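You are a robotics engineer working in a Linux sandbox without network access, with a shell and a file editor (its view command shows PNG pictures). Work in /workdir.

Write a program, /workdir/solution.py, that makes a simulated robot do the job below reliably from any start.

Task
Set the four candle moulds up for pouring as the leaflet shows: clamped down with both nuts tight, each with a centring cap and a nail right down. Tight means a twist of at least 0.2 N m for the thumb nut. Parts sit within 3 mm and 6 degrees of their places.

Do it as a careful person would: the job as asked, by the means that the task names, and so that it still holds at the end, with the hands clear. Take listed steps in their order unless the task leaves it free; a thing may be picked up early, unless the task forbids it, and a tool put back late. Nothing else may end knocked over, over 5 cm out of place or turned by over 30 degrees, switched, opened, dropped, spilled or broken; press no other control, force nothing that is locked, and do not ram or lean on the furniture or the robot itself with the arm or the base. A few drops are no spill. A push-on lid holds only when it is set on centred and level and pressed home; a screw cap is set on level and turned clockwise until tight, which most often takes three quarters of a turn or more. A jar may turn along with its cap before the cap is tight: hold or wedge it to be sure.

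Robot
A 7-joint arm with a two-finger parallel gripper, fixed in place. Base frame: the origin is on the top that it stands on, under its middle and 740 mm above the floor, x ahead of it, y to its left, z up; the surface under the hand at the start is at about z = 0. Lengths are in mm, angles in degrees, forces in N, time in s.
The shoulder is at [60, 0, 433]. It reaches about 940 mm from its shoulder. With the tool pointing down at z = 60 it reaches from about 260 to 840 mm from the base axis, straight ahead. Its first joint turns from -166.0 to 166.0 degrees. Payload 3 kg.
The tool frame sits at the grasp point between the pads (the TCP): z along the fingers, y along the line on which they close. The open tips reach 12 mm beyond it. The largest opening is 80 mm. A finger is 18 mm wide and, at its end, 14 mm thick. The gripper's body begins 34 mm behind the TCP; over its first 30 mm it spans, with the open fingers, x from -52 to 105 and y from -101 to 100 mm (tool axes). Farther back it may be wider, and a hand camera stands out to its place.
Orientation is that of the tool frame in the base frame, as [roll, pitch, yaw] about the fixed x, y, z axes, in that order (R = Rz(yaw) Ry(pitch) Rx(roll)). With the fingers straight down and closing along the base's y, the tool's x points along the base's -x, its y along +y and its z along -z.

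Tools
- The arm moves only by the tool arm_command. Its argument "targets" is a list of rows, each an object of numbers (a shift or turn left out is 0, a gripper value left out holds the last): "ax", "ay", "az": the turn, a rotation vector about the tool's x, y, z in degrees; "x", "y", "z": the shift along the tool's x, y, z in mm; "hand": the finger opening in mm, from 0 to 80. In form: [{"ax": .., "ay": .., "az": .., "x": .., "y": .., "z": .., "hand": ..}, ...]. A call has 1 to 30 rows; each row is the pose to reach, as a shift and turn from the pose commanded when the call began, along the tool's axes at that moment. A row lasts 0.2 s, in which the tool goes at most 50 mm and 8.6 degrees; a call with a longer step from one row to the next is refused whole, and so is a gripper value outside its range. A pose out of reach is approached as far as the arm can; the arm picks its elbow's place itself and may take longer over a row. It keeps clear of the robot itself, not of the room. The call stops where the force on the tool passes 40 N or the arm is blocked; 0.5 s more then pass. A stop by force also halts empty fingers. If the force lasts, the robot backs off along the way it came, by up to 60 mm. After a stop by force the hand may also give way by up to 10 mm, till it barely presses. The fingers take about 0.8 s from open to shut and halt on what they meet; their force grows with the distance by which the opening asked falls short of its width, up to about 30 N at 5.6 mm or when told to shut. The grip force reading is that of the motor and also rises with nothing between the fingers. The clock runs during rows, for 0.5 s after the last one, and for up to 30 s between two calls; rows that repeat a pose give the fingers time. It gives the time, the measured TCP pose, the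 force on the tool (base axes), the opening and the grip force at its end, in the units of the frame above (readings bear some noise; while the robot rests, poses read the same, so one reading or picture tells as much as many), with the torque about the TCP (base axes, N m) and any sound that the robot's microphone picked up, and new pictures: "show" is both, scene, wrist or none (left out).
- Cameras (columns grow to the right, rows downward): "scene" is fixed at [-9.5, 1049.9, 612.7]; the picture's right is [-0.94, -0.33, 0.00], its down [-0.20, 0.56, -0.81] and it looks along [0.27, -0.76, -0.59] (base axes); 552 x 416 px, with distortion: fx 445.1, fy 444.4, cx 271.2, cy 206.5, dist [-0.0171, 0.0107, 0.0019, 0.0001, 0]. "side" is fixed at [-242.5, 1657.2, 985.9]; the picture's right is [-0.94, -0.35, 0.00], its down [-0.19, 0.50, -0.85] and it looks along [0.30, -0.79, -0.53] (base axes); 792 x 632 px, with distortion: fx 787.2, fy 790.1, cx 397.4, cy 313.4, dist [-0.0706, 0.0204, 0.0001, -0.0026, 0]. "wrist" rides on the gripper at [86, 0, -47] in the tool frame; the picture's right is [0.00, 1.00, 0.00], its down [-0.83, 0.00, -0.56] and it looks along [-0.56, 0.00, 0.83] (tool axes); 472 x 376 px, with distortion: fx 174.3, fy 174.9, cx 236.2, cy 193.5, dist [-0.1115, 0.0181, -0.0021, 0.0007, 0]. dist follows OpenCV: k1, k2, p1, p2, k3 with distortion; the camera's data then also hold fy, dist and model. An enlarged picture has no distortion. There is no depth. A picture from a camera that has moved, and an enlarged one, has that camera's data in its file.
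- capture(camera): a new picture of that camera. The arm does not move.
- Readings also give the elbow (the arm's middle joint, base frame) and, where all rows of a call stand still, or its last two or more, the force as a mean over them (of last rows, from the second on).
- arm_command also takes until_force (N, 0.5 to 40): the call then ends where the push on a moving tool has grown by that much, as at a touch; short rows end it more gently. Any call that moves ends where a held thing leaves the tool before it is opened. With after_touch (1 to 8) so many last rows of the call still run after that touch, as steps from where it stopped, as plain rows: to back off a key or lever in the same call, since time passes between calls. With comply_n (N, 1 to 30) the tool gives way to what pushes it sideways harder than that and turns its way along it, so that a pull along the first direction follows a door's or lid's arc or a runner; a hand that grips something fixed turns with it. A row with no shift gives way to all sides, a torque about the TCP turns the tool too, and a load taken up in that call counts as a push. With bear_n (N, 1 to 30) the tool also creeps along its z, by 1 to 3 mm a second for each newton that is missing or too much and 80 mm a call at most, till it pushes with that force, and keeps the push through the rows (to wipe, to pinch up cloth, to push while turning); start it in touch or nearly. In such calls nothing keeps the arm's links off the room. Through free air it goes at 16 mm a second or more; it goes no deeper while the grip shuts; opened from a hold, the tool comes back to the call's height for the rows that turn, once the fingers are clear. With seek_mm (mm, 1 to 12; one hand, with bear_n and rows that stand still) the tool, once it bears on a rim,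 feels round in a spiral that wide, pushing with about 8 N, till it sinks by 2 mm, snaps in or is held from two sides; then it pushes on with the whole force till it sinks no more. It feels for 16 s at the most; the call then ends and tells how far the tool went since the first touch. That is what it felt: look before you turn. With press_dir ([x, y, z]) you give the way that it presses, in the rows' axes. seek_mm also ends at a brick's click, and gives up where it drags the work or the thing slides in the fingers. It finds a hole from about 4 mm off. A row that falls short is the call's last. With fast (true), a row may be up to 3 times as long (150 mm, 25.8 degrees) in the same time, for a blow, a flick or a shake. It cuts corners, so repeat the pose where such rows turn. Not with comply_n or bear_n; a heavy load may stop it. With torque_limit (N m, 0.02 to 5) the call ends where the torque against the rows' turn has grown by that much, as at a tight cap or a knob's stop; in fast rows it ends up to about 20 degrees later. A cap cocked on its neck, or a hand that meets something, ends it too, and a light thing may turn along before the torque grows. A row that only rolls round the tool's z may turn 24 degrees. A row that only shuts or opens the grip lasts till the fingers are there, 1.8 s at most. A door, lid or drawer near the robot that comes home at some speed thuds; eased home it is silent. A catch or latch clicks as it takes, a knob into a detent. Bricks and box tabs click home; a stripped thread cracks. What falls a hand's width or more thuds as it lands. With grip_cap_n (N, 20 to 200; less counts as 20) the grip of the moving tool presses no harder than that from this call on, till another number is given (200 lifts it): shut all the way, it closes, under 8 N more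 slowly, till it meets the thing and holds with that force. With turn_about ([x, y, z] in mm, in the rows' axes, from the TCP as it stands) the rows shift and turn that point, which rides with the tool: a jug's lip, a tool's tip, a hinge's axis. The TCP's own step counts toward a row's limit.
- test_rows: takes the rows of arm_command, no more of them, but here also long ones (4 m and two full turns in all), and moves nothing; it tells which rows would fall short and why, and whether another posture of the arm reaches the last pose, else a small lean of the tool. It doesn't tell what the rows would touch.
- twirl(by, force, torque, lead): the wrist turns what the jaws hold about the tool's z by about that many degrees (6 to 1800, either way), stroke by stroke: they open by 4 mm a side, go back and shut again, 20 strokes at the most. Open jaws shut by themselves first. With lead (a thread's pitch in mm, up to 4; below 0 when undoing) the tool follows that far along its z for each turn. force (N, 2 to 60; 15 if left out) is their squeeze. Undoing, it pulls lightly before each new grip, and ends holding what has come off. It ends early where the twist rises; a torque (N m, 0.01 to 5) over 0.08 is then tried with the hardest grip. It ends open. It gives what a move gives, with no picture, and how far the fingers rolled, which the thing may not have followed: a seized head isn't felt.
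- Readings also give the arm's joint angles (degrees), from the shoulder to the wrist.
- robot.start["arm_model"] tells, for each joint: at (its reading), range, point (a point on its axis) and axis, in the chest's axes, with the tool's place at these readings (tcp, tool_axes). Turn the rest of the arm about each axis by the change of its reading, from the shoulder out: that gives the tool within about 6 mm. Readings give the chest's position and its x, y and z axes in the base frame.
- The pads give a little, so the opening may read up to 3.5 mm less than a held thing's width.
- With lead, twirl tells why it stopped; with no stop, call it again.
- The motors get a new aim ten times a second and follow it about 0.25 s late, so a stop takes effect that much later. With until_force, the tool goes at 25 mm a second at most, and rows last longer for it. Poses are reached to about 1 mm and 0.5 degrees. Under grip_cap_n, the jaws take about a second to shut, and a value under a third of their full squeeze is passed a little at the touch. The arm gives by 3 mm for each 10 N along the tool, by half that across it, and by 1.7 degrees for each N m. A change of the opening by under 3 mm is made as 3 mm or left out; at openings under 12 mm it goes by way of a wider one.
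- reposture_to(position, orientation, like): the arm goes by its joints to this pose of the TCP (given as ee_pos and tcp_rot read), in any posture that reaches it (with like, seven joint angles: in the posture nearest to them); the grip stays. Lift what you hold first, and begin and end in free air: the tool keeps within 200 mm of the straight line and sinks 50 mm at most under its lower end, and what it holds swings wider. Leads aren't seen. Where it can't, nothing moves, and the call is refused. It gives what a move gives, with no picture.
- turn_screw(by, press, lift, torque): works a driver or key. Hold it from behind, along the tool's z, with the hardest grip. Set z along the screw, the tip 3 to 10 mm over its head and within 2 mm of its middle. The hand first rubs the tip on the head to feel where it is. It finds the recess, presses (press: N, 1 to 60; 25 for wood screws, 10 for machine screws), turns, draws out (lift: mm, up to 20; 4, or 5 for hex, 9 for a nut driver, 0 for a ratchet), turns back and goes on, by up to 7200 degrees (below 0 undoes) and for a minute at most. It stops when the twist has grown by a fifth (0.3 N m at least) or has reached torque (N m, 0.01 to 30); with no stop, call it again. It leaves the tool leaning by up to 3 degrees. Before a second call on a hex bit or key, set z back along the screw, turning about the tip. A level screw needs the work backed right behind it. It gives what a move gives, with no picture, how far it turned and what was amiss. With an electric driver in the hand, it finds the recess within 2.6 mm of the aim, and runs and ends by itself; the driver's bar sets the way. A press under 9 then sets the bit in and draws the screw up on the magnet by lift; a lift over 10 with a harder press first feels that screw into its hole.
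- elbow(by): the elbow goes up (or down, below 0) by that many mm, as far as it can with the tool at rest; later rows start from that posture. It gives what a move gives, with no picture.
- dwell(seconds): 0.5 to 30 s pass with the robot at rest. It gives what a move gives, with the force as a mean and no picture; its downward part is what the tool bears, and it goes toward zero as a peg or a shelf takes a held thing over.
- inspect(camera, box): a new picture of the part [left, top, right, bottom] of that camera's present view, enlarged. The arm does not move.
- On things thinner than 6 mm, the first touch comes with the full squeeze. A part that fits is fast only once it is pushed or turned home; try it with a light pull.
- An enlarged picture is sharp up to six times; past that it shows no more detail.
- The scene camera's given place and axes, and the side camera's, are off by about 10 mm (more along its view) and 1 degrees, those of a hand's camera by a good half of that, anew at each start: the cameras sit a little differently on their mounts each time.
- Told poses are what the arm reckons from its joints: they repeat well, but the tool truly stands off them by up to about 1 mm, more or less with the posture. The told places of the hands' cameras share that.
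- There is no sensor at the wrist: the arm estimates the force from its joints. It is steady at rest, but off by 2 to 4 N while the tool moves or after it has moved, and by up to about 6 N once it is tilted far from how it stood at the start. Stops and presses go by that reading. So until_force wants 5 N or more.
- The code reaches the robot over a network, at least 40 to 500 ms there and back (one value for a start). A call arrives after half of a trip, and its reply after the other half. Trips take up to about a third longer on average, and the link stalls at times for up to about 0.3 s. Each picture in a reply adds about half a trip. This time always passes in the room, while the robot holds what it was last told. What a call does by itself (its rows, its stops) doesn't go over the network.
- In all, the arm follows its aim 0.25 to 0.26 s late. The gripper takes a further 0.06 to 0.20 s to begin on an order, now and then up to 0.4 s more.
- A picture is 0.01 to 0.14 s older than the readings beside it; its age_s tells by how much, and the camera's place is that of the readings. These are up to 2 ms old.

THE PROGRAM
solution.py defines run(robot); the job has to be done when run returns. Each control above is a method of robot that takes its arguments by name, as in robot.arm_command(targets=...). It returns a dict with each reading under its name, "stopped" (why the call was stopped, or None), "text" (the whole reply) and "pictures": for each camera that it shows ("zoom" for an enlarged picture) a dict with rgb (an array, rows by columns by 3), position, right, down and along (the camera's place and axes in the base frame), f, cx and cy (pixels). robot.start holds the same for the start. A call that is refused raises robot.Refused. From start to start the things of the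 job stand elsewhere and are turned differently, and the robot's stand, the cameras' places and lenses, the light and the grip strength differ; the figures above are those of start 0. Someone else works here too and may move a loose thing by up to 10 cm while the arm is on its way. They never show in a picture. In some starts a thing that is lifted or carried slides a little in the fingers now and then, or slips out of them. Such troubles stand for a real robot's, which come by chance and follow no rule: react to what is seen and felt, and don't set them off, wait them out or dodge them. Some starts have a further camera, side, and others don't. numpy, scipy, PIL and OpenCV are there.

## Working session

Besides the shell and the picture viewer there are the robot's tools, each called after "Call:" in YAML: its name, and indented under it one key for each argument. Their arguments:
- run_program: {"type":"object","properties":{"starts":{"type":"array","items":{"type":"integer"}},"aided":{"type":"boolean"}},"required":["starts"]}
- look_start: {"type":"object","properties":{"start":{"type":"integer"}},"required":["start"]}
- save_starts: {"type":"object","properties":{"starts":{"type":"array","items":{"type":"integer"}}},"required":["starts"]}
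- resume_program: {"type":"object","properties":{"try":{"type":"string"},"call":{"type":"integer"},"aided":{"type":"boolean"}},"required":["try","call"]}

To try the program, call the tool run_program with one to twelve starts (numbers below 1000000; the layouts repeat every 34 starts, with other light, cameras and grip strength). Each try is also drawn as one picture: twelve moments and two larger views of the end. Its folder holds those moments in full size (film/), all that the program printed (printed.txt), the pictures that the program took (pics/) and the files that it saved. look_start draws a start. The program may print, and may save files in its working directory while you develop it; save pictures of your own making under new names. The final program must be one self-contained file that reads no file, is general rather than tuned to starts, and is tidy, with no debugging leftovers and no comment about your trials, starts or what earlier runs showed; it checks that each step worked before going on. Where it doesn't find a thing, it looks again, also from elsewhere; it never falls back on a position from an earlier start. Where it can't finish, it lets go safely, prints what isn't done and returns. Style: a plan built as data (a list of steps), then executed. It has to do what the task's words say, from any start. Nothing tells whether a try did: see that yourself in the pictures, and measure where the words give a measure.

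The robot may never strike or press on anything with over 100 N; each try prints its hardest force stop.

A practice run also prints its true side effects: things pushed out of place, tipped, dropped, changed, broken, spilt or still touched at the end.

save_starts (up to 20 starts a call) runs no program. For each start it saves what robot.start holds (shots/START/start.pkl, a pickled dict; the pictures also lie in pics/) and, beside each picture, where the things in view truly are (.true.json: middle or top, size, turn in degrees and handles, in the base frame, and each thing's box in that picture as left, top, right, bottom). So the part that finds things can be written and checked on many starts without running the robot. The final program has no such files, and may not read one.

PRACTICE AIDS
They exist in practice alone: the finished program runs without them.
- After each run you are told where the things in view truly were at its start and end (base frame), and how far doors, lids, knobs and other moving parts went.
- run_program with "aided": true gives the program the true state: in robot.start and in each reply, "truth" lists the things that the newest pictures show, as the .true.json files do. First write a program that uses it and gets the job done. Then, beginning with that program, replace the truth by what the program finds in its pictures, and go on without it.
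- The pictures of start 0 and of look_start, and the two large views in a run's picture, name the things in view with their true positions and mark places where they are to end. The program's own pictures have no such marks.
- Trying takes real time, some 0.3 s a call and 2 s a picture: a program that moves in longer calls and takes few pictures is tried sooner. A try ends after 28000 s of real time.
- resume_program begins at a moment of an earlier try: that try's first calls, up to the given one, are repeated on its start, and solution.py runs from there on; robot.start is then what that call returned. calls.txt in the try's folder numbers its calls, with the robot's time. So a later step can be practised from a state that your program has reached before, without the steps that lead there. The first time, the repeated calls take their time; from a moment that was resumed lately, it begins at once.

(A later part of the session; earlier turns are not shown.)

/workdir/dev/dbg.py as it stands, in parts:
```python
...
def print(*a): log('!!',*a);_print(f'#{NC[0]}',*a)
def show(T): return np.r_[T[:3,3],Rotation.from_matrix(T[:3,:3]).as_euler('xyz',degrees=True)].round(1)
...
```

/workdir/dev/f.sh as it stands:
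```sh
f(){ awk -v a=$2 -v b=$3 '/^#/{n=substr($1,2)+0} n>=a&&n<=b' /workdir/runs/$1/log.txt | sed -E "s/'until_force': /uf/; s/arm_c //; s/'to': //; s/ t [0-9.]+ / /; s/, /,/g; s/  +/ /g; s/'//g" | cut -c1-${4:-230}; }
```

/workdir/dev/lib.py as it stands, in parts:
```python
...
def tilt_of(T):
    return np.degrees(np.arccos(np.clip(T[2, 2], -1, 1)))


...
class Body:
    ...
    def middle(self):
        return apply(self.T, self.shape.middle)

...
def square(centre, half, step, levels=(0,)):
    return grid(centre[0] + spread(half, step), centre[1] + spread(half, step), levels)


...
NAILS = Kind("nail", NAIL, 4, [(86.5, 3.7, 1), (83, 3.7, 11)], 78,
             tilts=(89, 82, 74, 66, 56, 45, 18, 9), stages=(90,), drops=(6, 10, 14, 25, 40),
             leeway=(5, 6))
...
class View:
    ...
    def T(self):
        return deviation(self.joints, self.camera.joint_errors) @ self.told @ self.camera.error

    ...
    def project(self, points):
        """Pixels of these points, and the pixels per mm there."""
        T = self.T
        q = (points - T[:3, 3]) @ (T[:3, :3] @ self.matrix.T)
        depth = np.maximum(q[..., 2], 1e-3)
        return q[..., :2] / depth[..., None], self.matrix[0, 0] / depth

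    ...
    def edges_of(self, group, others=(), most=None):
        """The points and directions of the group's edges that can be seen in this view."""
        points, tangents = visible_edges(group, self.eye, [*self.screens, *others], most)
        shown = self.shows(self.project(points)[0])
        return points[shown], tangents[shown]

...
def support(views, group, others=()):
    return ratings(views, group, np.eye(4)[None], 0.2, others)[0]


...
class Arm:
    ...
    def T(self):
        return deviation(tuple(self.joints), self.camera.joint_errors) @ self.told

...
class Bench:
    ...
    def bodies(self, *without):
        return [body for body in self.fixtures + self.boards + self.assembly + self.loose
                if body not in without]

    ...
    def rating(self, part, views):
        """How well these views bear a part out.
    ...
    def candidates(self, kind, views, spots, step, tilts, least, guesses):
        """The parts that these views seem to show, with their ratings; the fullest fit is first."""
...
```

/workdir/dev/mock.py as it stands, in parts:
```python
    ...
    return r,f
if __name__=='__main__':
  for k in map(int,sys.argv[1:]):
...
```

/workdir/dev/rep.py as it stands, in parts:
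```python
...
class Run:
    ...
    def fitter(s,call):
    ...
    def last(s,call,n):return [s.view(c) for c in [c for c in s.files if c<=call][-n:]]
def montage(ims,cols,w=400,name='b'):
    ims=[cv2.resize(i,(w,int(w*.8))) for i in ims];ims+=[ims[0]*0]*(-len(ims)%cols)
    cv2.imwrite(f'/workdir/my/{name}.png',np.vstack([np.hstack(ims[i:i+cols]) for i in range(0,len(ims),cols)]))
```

```bash
cd /workdir && . dev/f.sh; awk '/== fit nail 1/,/== fit nail 2/' runs/031_start314/log.txt | grep -v "^#.*repos\|until_force': 15\|sightings" | sed -E "s/'until_force': /uf/; s/arm_c //; s/'to': //; s/ t [0-9.]+ / /; s/, /,/g; s/  +/ /g; s/'//g" | cut -c1-190 | head -64; ls runs/031_start314/*exam.jpg
```

```text
== fit nail 1 #615 [319228,210316] cpu 570
 grasp squar nail [271. 641. 60.] tilt 0 120 19s (lean 7,[0.0,0.4,89.5,-180.0,-8.0,-90.0],3.7,0.0,2.6)
#618 {[0,0,0,0,0,0,17]} [270.2,640.5,144.4] F [-0.4,-0.5,-0.3] w 17.0 0.1 [72,46,-2,94,12,44,61] 
 sight #619 0.80 [ 1.4 0.4 0. -0.4 -0.1 0. ] [273. 640.6 9. 0.9 -0.5 -89.7]
#620 {uf9,[-10,-1,46,1,0,0]} [274.1,639.8,97.1] F [-0.3,0.3,-1.2] w 17.0 0.0 [72,52,-2,91,12,41,61] 
#621 {[0,0,0,0,0,0,0]} [274.1,639.6,97.3] F [-0.3,0.4,-0.2] w 3.8 27.5 [72,52,-2,91,12,41,61] 
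#622 {[15,-1,-118,0,0,0]} [273.7,639.4,215.9] F [0.1,2.3,-0.4] w 3.8 26.3 [73,38,-3,95,10,50,63] 
 sight_load #623 0.77 [ 1.9 0.2 0.3 -0.1 -0. 0. ] [274.1 640.1 128. 0.9 -0.8 -89.6]
!! fit nail 1: the nail has left the fingers
#625 {[0,0,0,0,0,0,80]} [284.6,560.2,231.2] F [0.5,0.2,0.5] w 80.0 0.1 [72,27,-5,112,11,46,48] 
 cand nail #635 8 0 2s 0.32 [272 640 66] 0;
 cand nail #635 8 9 84s 0.58 [334 628 12] 87; 0.42 [227 528 12] 88; 0.38 [227 467 12] 88; 0.45 [484 474 3] 88; 0.28 [196 756 3] 88;
 cand nail #641 3 9 13s 0.29 [332 627 12] 88; 0.24 [360 637 44] 43;
 cand nail #649 3 9 13s 0.39 [484 473 3] 88; 0.33 [501 483 37] 137;
 cand nail #659 8 0 2s 0.50 [208 268 60] 0;
 cand nail #659 8 9 91s 0.71 [226 499 20] 107; 0.51 [311 338 24] 88; 0.33 [265 273 102] 170; 0.50 [208 268 60] 0; 0.23 [271 268 67] 175;
 cand nail #665 3 9 11s 0.36 [227 526 12] 88; 0.26 [227 468 12] 88; 0.27 [221 496 54] 19;
 cand nail #671 3 9 14s 0.39 [332 334 52] 163; 0.33 [291 354 71] 163; 0.38 [319 329 3] 88; 0.34 [281 320 106] 16;
 cand nail #677 3 9 14s 0.36 [215 270 65] 169;
 cand nail #687 8 0 2s
 cand nail #687 8 9 60s 0.42 [275 197 33] 80; 0.36 [486 153 3] 88; 0.28 [305 29 12] 88; 0.38 [506 182 39] 136; 0.24 [209 171 32] 63;
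 cand nail #693 3 9 14s 0.37 [274 199 23] 89; 0.32 [310 173 59] 163; 0.30 [238 213 62] 123;
 cand nail #715 8 0 2s 0.21 [271 644 63] 0;
 cand nail #715 8 9 89s 0.59 [332 631 12] 88; 0.50 [333 532 12] 88; 0.35 [322 721 34] 46; 0.35 [407 471 12] 88; 0.29 [275 734 9] 81;
 cand nail #721 3 9 12s 0.26 [333 627 12] 87;
 cand nail #727 3 9 12s 0.30 [350 552 44] 42;
 cand nail #737 8 0 1s 0.59 [206 268 67] 1;
 cand nail #737 8 9 92s 0.32 [219 369 132] 160; 0.59 [206 268 67] 1; 0.41 [463 396 40] 133; 0.43 [480 216 50] 17; 0.37 [488 164 3] 88;
 cand nail #743 3 9 13s 0.32 [219 265 64] 8;
 cand nail #749 3 9 10s 0.32 [485 221 3] 88; 0.29 [509 230 54] 7; 0.23 [485 186 3] 88;
 cand nail #759 8 0 2s 0.22 [209 270 58] 1;
 cand nail #759 8 9 114s 0.49 [485 154 3] 88; 0.45 [ 209 -139 24] 112; 0.38 [325 217 7] 91; 0.33 [482 259 11] 80; 0.35 [517 199 54] 161;
 cand nail #766 3 9 13s 0.42 [480 148 24] 114; 0.31 [521 145 3] 88;
 cand nail #773 3 9 12s 0.27 [ 227 -114 41] 137; 0.25 [ 191 -166 35] 126; 0.21 [ 216 -111 8] 79;
 grasp squar nail [271. 597. 60.] tilt 0 120 21s (lean 7,[0.0,0.4,89.5,180.0,8.0,90.0],3.7,0.0,2.7)
#787 {[0,0,0,0,0,0,17]} [271.1,597.5,143.6] F [1.1,0.9,1.0] w 16.6 0.0 [65,40,5,105,6,38,-117] 
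 sight #788 0.88 [-0.6 -1.2 0.1 -0.4 -0.1 0. ] [271.2 595.6 9.1 0.6 -0.4 -89.9]
#789 {uf9,[8,3,46,-1,0,0]} [272.9,594.8,97.6] F [-0.4,1.1,-0.8] w 16.6 0.1 [64,46,5,103,5,35,-116] 
#790 {[0,0,0,0,0,0,0]} [273.0,594.2,97.1] F [0.1,0.4,-0.5] w 3.8 26.6 [65,46,5,102,5,35,-116] 
#791 {[-15,2,-118,0,0,0]} [272.7,593.9,216.3] F [-0.7,0.2,-0.8] w 3.8 26.4 [63,32,7,106,4,45,-114] 
 sight_load #792 0.74 [ 0.1 0. 0.6 -0.1 0.3 -0. ] [271.3 594.8 128.8 0.8 -0.5 -89.9]
 sight_load #794 0.72 [ 1.7 -0.2 -0.4 -0.2 -0.6 -0. ] [203.4 266.4 128.3 -0.6 0.2 -42.8]
 sight_assembly #794 0.83 n563 [ 0.4 -0.2 0.1 0. 0. 0.2] [241.6 305.5 0.1 0. 0. 92.6]
#795 {uf9,[3,2,18,0,1,0]} [208.6,267.2,198.7] F [1.2,1.8,-0.8] w 3.8 27.0 [70,-6,-10,168,1,26,-169] 
 sight_load #796 0.74 [ 0.2 0.1 -0.3 0.2 2.1 -0. ] [208.5 268.9 109.8 1.9 -0.1 -42.4]
 sight_assembly #796 0.82 n551 [-0.1 0. -0.1 0. 0. 0.1] [241.5 305.7 -0.1 0. 0. 92.7]
#797 {uf9,[2,0,13,0,-2,0]} [208.3,267.4,185.4] F [-0.4,3.0,-0.4] w 3.8 26.6 [71,-2,-10,166,4,25,-171] 
#798 {uf7,[12,0,72,0,0,0]} [208.2,266.6,112.4] F [0.6,1.2,-1.3] w 3.8 27.1 [66,16,-2,163,17,11,-180] 
#799 {[0,0,0,0,0,0,14]} [208.4,267.9,113.3] F [1.3,1.3,-1.6] w 13.9 0.1 [66,16,-2,163,16,11,-180] 
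#800 {[-8,0,-45,0,0,0]} [208.3,267.4,158.1] F [0.0,1.0,0.8] w 13.9 0.1 [69,5,-7,166,8,20,-174] 
 let_go #801 0.83 [ 0.6 0. -0.1 -0.4 1.1 0. ] [205.9 266.7 13.9 -1. 0.6 -42.3]
#802 {[0,0,0,0,0,0,80]} [208.4,267.4,157.8] F [-0.1,1.0,0.8] w 79.8 0.0 [69,5,-7,166,8,20,-174] 
 cand nail #812 8 0 2s
 cand nail #812 8 9 81s 0.30 [178 186 51] 6; 0.30 [332 267 33] 47; 0.38 [109 168 3] 88; 0.28 [201 313 141] 162; 0.38 [341 179 55] 18;
 cand nail #822 8 0 2s
 cand nail #822 8 9 92s 0.43 [199 324 122] 173; 0.34 [198 333 81] 171; 0.29 [326 293 68] 169; 0.26 [310 276 131] 161; 0.34 [276 278 87] 161;
 cand nail #828 3 9 15s 0.27 [191 313 122] 162; 0.46 [214 356 47] 19; 0.36 [212 323 79] 17; 0.22 [223 351 116] 163;
 cand nail #838 8 0 2s
 cand nail #838 8 9 64s 0.48 [273 201 23] 89; 0.45 [512 77 39] 135; 0.36 [485 153 3] 88; 0.25 [178 115 27] 113; 0.40 [268 178 76] 78;
 cand nail #844 3 9 14s 0.38 [263 190 35] 73; 0.30 [298 184 45] 125;
 cand nail #854 3 9 11s 0.29 [541 52 4] 89; 0.20 [509 77 3] 88;
 cand nail #865 8 0 2s
 cand nail #865 8 9 62s 0.68 [391 565 12] 88; 0.49 [227 525 12] 88; 0.42 [258 573 75] 19; 0.31 [332 627 12] 88; 0.28 [343 616 57] 161;
 cand nail #871 3 9 12s 0.63 [391 564 12] 88; 0.31 [384 577 58] 18; 0.29 [424 556 61] 162;
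runs/031_start314/d0048_exam.jpg
runs/031_start314/d0056_exam.jpg
runs/031_start314/d0183_exam.jpg
runs/031_start314/d0641_exam.jpg
runs/031_start314/d0649_exam.jpg
runs/031_start314/d0665_exam.jpg
runs/031_start314/d0671_exam.jpg
runs/031_start314/d0677_exam.jpg
runs/031_start314/d0693_exam.jpg
runs/031_start314/d0721_exam.jpg
runs/031_start314/d0727_exam.jpg
runs/031_start314/d0743_exam.jpg
runs/031_start314/d0749_exam.jpg
runs/031_start314/d0766_exam.jpg
runs/031_start314/d0773_exam.jpg
runs/031_start314/d0828_exam.jpg
runs/031_start314/d0844_exam.jpg
runs/031_start314/d0854_exam.jpg
runs/031_start314/d0871_exam.jpg
runs/031_start314/d0979_exam.jpg
runs/031_start314/d0985_exam.jpg
```

```bash
cd /workdir && export OMP_NUM_THREADS=1 OPENBLAS_NUM_THREADS=1 && cat > dev/a4.py <<'E'
from rep import *
r=Run('031_start314');f=r.fitter(903);n=[p for p in f.bench.loose if p.kind is NAILS][0];print(show(n.T))
ims=[]
for c in (635,715,865):
    f=r.fitter(c);vs=r.last(c,8)
    print(c,'rating',f.bench.rating(n,vs),[ (len(v.edges_of([n],f.bench.bodies())[0]),round(support([v],[n],f.bench.bodies()),2)) for v in vs])
    for g in (vs[:4],vs[4:]):
        v=max(g,key=lambda v:len(v.edges_of([n])[0]));u=v.project(n.middle[None])[0][0].astype(int)
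        im=v.rgb[:,:,::-1].copy();ims.append(im)
montage(ims,3,520)
E
python3 dev/a4.py
```

```text
[341.8  569.74  10.66  -0.06  88.62  -6.26]
635 rating 0.5914347606602465 [(0, np.float64(0.0)), (108, np.float64(0.56)), (0, np.float64(0.0)), (65, np.float64(0.49)), (61, np.float64(0.46)), (49, np.float64(0.4)), (97, np.float64(0.44)), (61, np.float64(0.47))]
715 rating 0.5688178067549069 [(0, np.float64(0.0)), (69, np.float64(0.47)), (0, np.float64(0.0)), (108, np.float64(0.42)), (0, np.float64(0.0)), (108, np.float64(0.56)), (0, np.float64(0.0)), (26, np.float64(0.25))]
865 rating 0.6826441782825159 [(0, np.float64(0.0)), (106, np.float64(0.58)), (0, np.float64(0.0)), (79, np.float64(0.63)), (91, np.float64(0.64)), (45, np.float64(0.48)), (91, np.float64(0.62)), (45, np.float64(0.5))]
```

View /workdir/my/b.png

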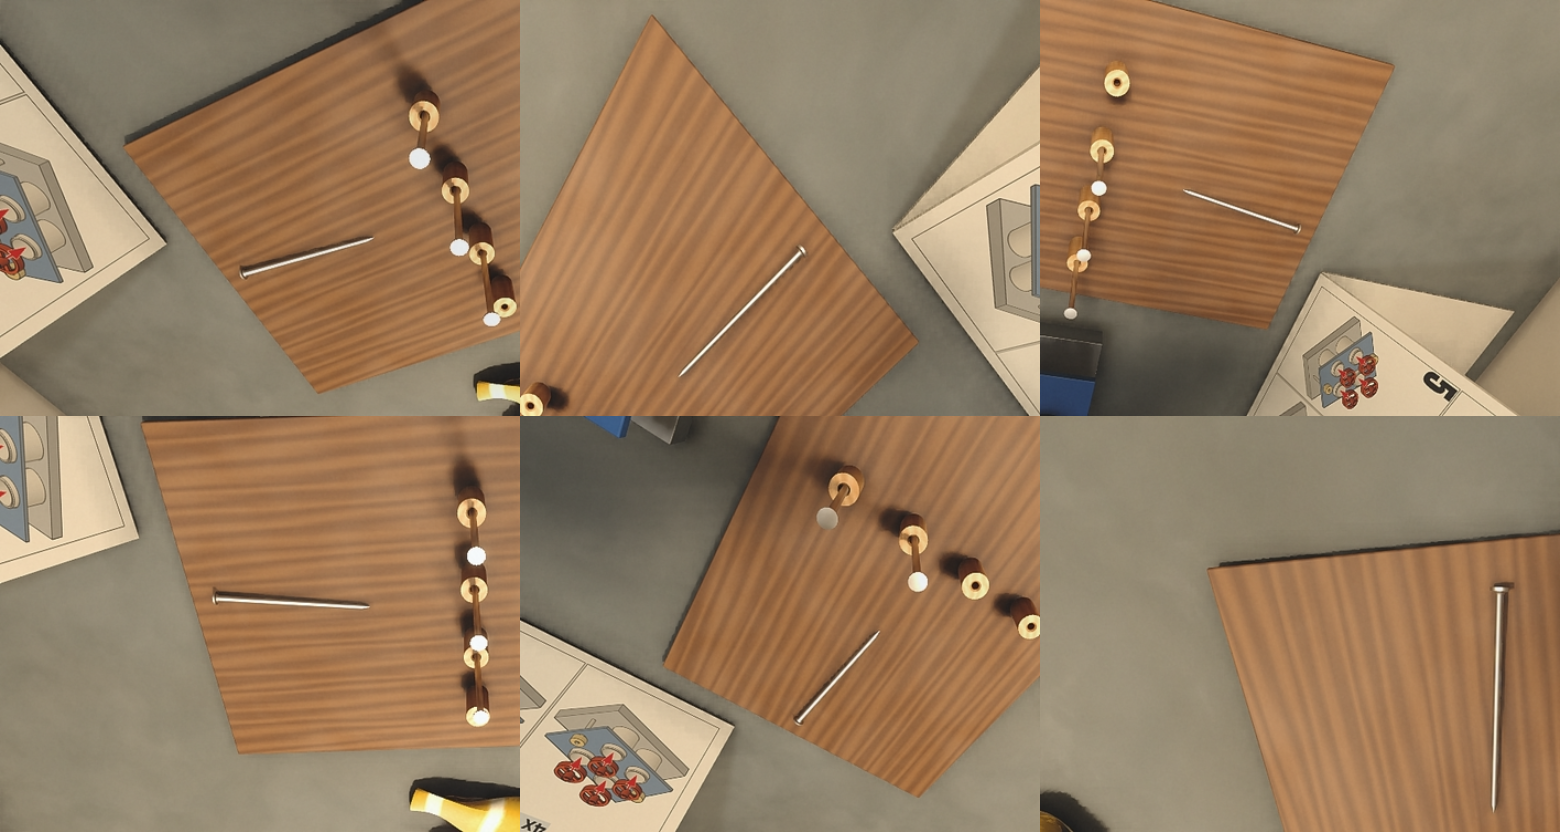

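```bash
cd /workdir && for f in $(grep -l "cand nail #[0-9]* 8 [5-9]" runs/*/log.txt); do d=$(dirname $f); echo "$d pics=$(ls $d/pics/ 2>/dev/null | wc -l) link=$(readlink $d/pics) states=$(ls $d/states.pkl 2>/dev/null | wc -l)"; grep "cand nail #[0-9]* [38] [5-9]" $f | cut -c1-170 | awk '($4==8 || $7>0.55)' | head -12; done
```

```text
runs/016_start12 pics=0 link= states=1
   cand nail #59 3 6 3s 0.73 [276 585  59] 0; 0.14 [277 582  16] 87;
   cand nail #459 8 6 68s 0.64 [166 232  45] 80; 0.63 [342 127  18] 44; 0.59 [165 194  48] 61; 0.59 [165 307  45] 83; 0.45 [228 398  10] 76;
   cand nail #501 8 6 71s 0.58 [339 117  -4] 89; 0.48 [227 401   0] 85; 0.40 [273 216  60] 0; 0.00 [285 580  56] 0; 0.00 [282 535  56] 0;
   cand nail #524 8 6 56s 0.77 [275 540  59] 1; 0.48 [415 627   4] 84; 0.38 [296 562 113] 60; 0.34 [269 497  64] 46; 0.00 [272 213  61] 0;
   cand nail #530 3 6 3s 0.73 [275 540  58] 1; 0.00 [286 528   8] 87;
   cand nail #548 8 6 55s 0.61 [472  93  30] 60; 0.59 [265 144  24] 89; 0.48 [216 143  24] 89; 0.00 [272 213  61] 0; 0.00 [285 580  56] 0;
   cand nail #580 8 6 100s 0.64 [167 202  52] 83; 0.64 [354 124   9] 89; 0.00 [272 213  65] 0; 0.00 [288 580  56] 1; 0.00 [281 535  61] 1;
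   cand nail #606 8 6 102s 0.60 [480 309  24] 90; 0.57 [383 119   0] 80; 0.56 [346 122   7] 88; 0.42 [274 495  69] 45; 0.00 [273 216  61] 1;
   cand nail #644 8 6 90s 0.48 [484 425  25] 58; 0.43 [564 359  43] 46; 0.17 [240 329  30] 91; 0.00 [278 217  67] 0; 0.00 [285 586  59] 0;
   cand nail #670 8 6 73s 0.50 [436 -33   3] 91; 0.49 [434  74   4] 90; 0.43 [215 121  94] 61; 0.42 [437  33  16] 61; 0.38 [179 155  34] 61;
   cand nail #731 8 6 72s 0.55 [310 179  35] 78; 0.53 [376 376  39] 61; 0.00 [275 217  64] 1; 0.00 [285 580  56] 0; 0.00 [282 535  56] 0;
   cand nail #753 8 6 70s 0.59 [334 115  -8] 90; 0.00 [275 215  62] 1; 0.00 [285 580  56] 0; 0.00 [282 535  56] 0; 0.00 [279 490  59] 1;
runs/018_start51 pics=0 link= states=1
   cand nail #529 8 6 57s 0.54 [283 200  66] 1; 0.31 [238 296  37] 63; 0.22 [276 442  57] 0; 0.15 [309 297  32] 63; 0.15 [275 287  94] 84;
   cand nail #535 3 6 3s 0.76 [284 199  63] 1; 0.00 [281 185  28] 89;
runs/019_start80 pics=950 link= states=1
   cand nail #914 8 6 42s 0.00 [203 217  61] 0; 0.00 [277 585  54] 0; 0.00 [273 540  59] 1; 0.00 [273 494  58] 0; 0.00 [272 450  58] 0;
   cand nail #924 8 6 43s 0.14 [343 524  22] 77; 0.00 [203 217  61] 0; 0.00 [273 581  57] 2; 0.00 [275 539  58] 1; 0.00 [274 494  59] 1;
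   cand nail #934 8 6 59s 0.38 [266 405 128] 43; 0.10 [316 467  83] 60; 0.00 [205 223  60] 1; 0.00 [273 581  56] 0; 0.00 [272 536  56] 0;
   cand nail #944 8 6 50s 0.57 [273 153  26] 86; 0.31 [477  98  21] 78; 0.19 [460  78  53] 46; 0.00 [203 217  61] 0; 0.00 [273 581  56] 0;
   cand nail #960 8 6 82s 0.36 [334 522  41] 60; 0.34 [298 745  39] 42; 0.32 [502 427  35] 62; 0.00 [203 217  61] 0; 0.00 [274 588  57] 0;
   cand nail #970 8 6 75s 0.43 [518 360  52] 44; 0.34 [357 746  50] 47; 0.24 [483 424  25] 58; 0.22 [342 509  49] 58; 0.20 [280 747  31] 61;
   cand nail #987 8 6 88s 0.49 [207 222  67] 1; 0.34 [481 310  18] 89; 0.33 [484 210  10] 85; 0.29 [326 498  59] 43; 0.00 [273 581  56] 0;
   cand nail #1003 8 6 64s 0.34 [519 223  53] 45; 0.22 [485  97  11] 78; 0.00 [202 216  61] 2; 0.00 [273 581  56] 0; 0.00 [272 536  56] 0;
runs/021_start39 pics=570 link= states=1
   cand nail #96 8 6 49s 0.46 [657 237  42] 59; 0.32 [693 235  46] 42; 0.31 [745 415  42] 136;
   cand nail #102 3 6 9s 0.62 [659 250  24] 65;
   cand nail #318 8 6 58s 0.47 [734 310  19] 105; 0.27 [695 132  50] 137; 0.35 [774 429  35] 46; 0.21 [808 381  41] 134;
   cand nail #334 8 6 60s 0.55 [728 309   8] 90; 0.55 [727 367  33] 48; 0.50 [712  25   7] 91; 0.37 [722  74  36] 134; 0.20 [651 260  57] 1;
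   cand nail #363 8 6 63s 0.24 [356 -20 105] 135; 0.29 [517 257   5] 84; 0.20 [563 149  55] 135;
   cand nail #373 8 6 64s 0.53 [ 395 -135   21] 91; 0.50 [ 482 -202   10] 93; 0.35 [ 457 -213   34] 50;
   cand nail #410 8 6 87s 0.63 [729 308  11] 91; 0.23 [729 493  42] 42; 0.25 [487  83  48] 136; 0.22 [831 372  35] 44;
   cand nail #416 3 6 11s 0.58 [729 307  10] 92; 0.20 [731 324  41] 134;
   cand nail #442 8 6 59s 0.64 [528 442   3] 90; 0.28 [618 301  60] 133; 0.27 [586 253  53] 134; 0.20 [695 494  40] 136;
   cand nail #448 3 6 10s 0.59 [528 443   4] 89; 0.26 [527 426  35] 134;
   cand nail #509 8 6 62s 0.57 [ 476 -133    6] 94; 0.29 [462 -90  49] 178; 0.36 [ 560 -116   20] 106; 0.23 [429 118  46] 43; 0.40 [601 156  44] 43;
   cand nail #515 3 6 9s 0.62 [ 478 -132    5] 91; 0.24 [ 481 -115   39] 44; 0.21 [ 443 -148   23] 59;
runs/022_start39 pics=456 link= states=1
   cand nail #456 8 9 47s 0.55 [705 221  12] 88; 0.46 [809 410  19] 67; 0.41 [779 366  39] 42; 0.34 [768 437  37] 133; 0.23 [707 292  67] 160;
   cand nail #462 3 9 8s 0.73 [704 222  12] 88; 0.33 [711 214  56] 15;
   cand nail #502 8 9 48s 0.71 [706 156  12] 88; 0.34 [769 441   3] 88; 0.36 [694 198  57] 171; 0.25 [644 258  70] 17; 0.30 [726 435  37] 55;
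   cand nail #508 3 9 10s 0.66 [704 155  12] 88; 0.27 [688 164  46] 44;
   cand nail #528 8 9 58s 0.73 [630 259  12] 88; 0.55 [604 293  37] 56; 0.39 [399 554   3] 88; 0.41 [347 504   3] 88; 0.33 [467 625   3] 88;
   cand nail #534 3 9 10s 0.62 [629 259  12] 88; 0.45 [627 271  46] 135;
runs/031_start314 pics=720 link= states=1
   cand nail #635 8 9 84s 0.58 [334 628  12] 87; 0.42 [227 528  12] 88; 0.38 [227 467  12] 88; 0.45 [484 474   3] 88; 0.28 [196 756   3] 88;
   cand nail #659 8 9 91s 0.71 [226 499  20] 107; 0.51 [311 338  24] 88; 0.33 [265 273 102] 170; 0.50 [208 268  60] 0; 0.23 [271 268  67] 175;
   cand nail #687 8 9 60s 0.42 [275 197  33] 80; 0.36 [486 153   3] 88; 0.28 [305  29  12] 88; 0.38 [506 182  39] 136; 0.24 [209 171  32] 63;
   cand nail #715 8 9 89s 0.59 [332 631  12] 88; 0.50 [333 532  12] 88; 0.35 [322 721  34] 46; 0.35 [407 471  12] 88; 0.29 [275 734   9] 81;
   cand nail #737 8 9 92s 0.32 [219 369 132] 160; 0.59 [206 268  67] 1; 0.41 [463 396  40] 133; 0.43 [480 216  50] 17; 0.37 [488 164   3] 88;
   cand nail #759 8 9 114s 0.49 [485 154   3] 88; 0.45 [ 209 -139   24] 112; 0.38 [325 217   7] 91; 0.33 [482 259  11] 80; 0.35 [517 199  54] 161;
   cand nail #812 8 9 81s 0.30 [178 186  51] 6; 0.30 [332 267  33] 47; 0.38 [109 168   3] 88; 0.28 [201 313 141] 162; 0.38 [341 179  55] 18;
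   cand nail #822 8 9 92s 0.43 [199 324 122] 173; 0.34 [198 333  81] 171; 0.29 [326 293  68] 169; 0.26 [310 276 131] 161; 0.34 [276 278  87] 161;
   cand nail #838 8 9 64s 0.48 [273 201  23] 89; 0.45 [512  77  39] 135; 0.36 [485 153   3] 88; 0.25 [178 115  27] 113; 0.40 [268 178  76] 78;
   cand nail #865 8 9 62s 0.68 [391 565  12] 88; 0.49 [227 525  12] 88; 0.42 [258 573  75] 19; 0.31 [332 627  12] 88; 0.28 [343 616  57] 161;
   cand nail #871 3 9 12s 0.63 [391 564  12] 88; 0.31 [384 577  58] 18; 0.29 [424 556  61] 162;
   cand nail #973 8 9 86s 0.55 [226 467  12] 88; 0.58 [275 346  76] 6; 0.31 [330 527  23] 74; 0.46 [475 367  19] 66; 0.31 [192 354 111] 18;
```

```bash
cd /workdir && export OMP_NUM_THREADS=1 OPENBLAS_NUM_THREADS=1 && cat > dev/a5.py <<'E'
from rep import *
# true lying nails: run, exam call, middle, search calls
CASES=[('031_start314',871,(391,564,12),(635,715,865)),
('022_start39',462,(704,222,12),(456,)),('022_start39',508,(704,155,12),(502,)),('022_start39',534,(629,259,12),(528,)),
('021_start39',102,(659,250,24),(96,)),('021_start39',416,(729,307,10),(318,334,410)),('021_start39',448,(528,443,4),(442,)),('021_start39',515,(478,-132,5),(509,))]
def strength(v):
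    tones = 32 * np.sqrt(v.smooth + 30)
    gx, gy = (cv2.Scharr(tones, cv2.CV_32F, *order) for order in ((1, 0), (0, 1)))
    return np.sqrt((gx * gx).mean(2)+(gy * gy).mean(2))
if __name__=='__main__':
  out={};ims=[]
  for run,ex,mid,calls in CASES:
    r=Run(run);f=r.fitter(ex);vs=r.last(ex,3)
    c=f.bench.candidates(NAILS,vs,square(mid,6,1.5,[0,9]),2,[89,82,66],0,[])
    c=[x for x in c if norm(x[1].middle-mid)<8];n=c[0][1];out[run,ex]=n.T;print(run,ex,c[0][0],n.middle,tilt_of(n.T))
    for call in calls:
        f=r.fitter(call);vs=r.last(call,8)
        for g in (vs[:4],vs[4:]):
            v=max(g,key=lambda v:len(v.edges_of([n],f.bench.bodies())[0]));s=strength(v);p,t=v.edges_of([n],f.bench.bodies())
            p=p[abs(t@n.T[:3,2])>.9]
            if not len(p):continue
            u=np.rint(v.project(p)[0]).astype(int);m=cv2.dilate(s,np.ones((3,3)))
            print('  ',call,'least',max(50,4*np.percentile(s,25)).round(),'nail',np.percentile(m[u[:,1],u[:,0]],[10,25,50,75]).round(),'image',np.percentile(s,[75,90,95]).round())
            x,y=np.clip(u.mean(0).astype(int),90,v.size-90);ims.append(v.rgb[y-90:y+90,x-90:x+90,::-1].copy())
  pickle.dump(out,open('/workdir/my/nails.pkl','wb'));montage(ims,6,260)
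E
timeout 570 python3 dev/a5.py
```

```text
Traceback (most recent call last):
  File "/workdir/dev/a5.py", line 15, in <module>
    c=[x for x in c if norm(x[1].middle-mid)<8];n=c[0][1];out[run,ex]=n.T;print(run,ex,c[0][0],n.middle,tilt_of(n.T))
                                                  ~^^^
IndexError: list index out of range
```

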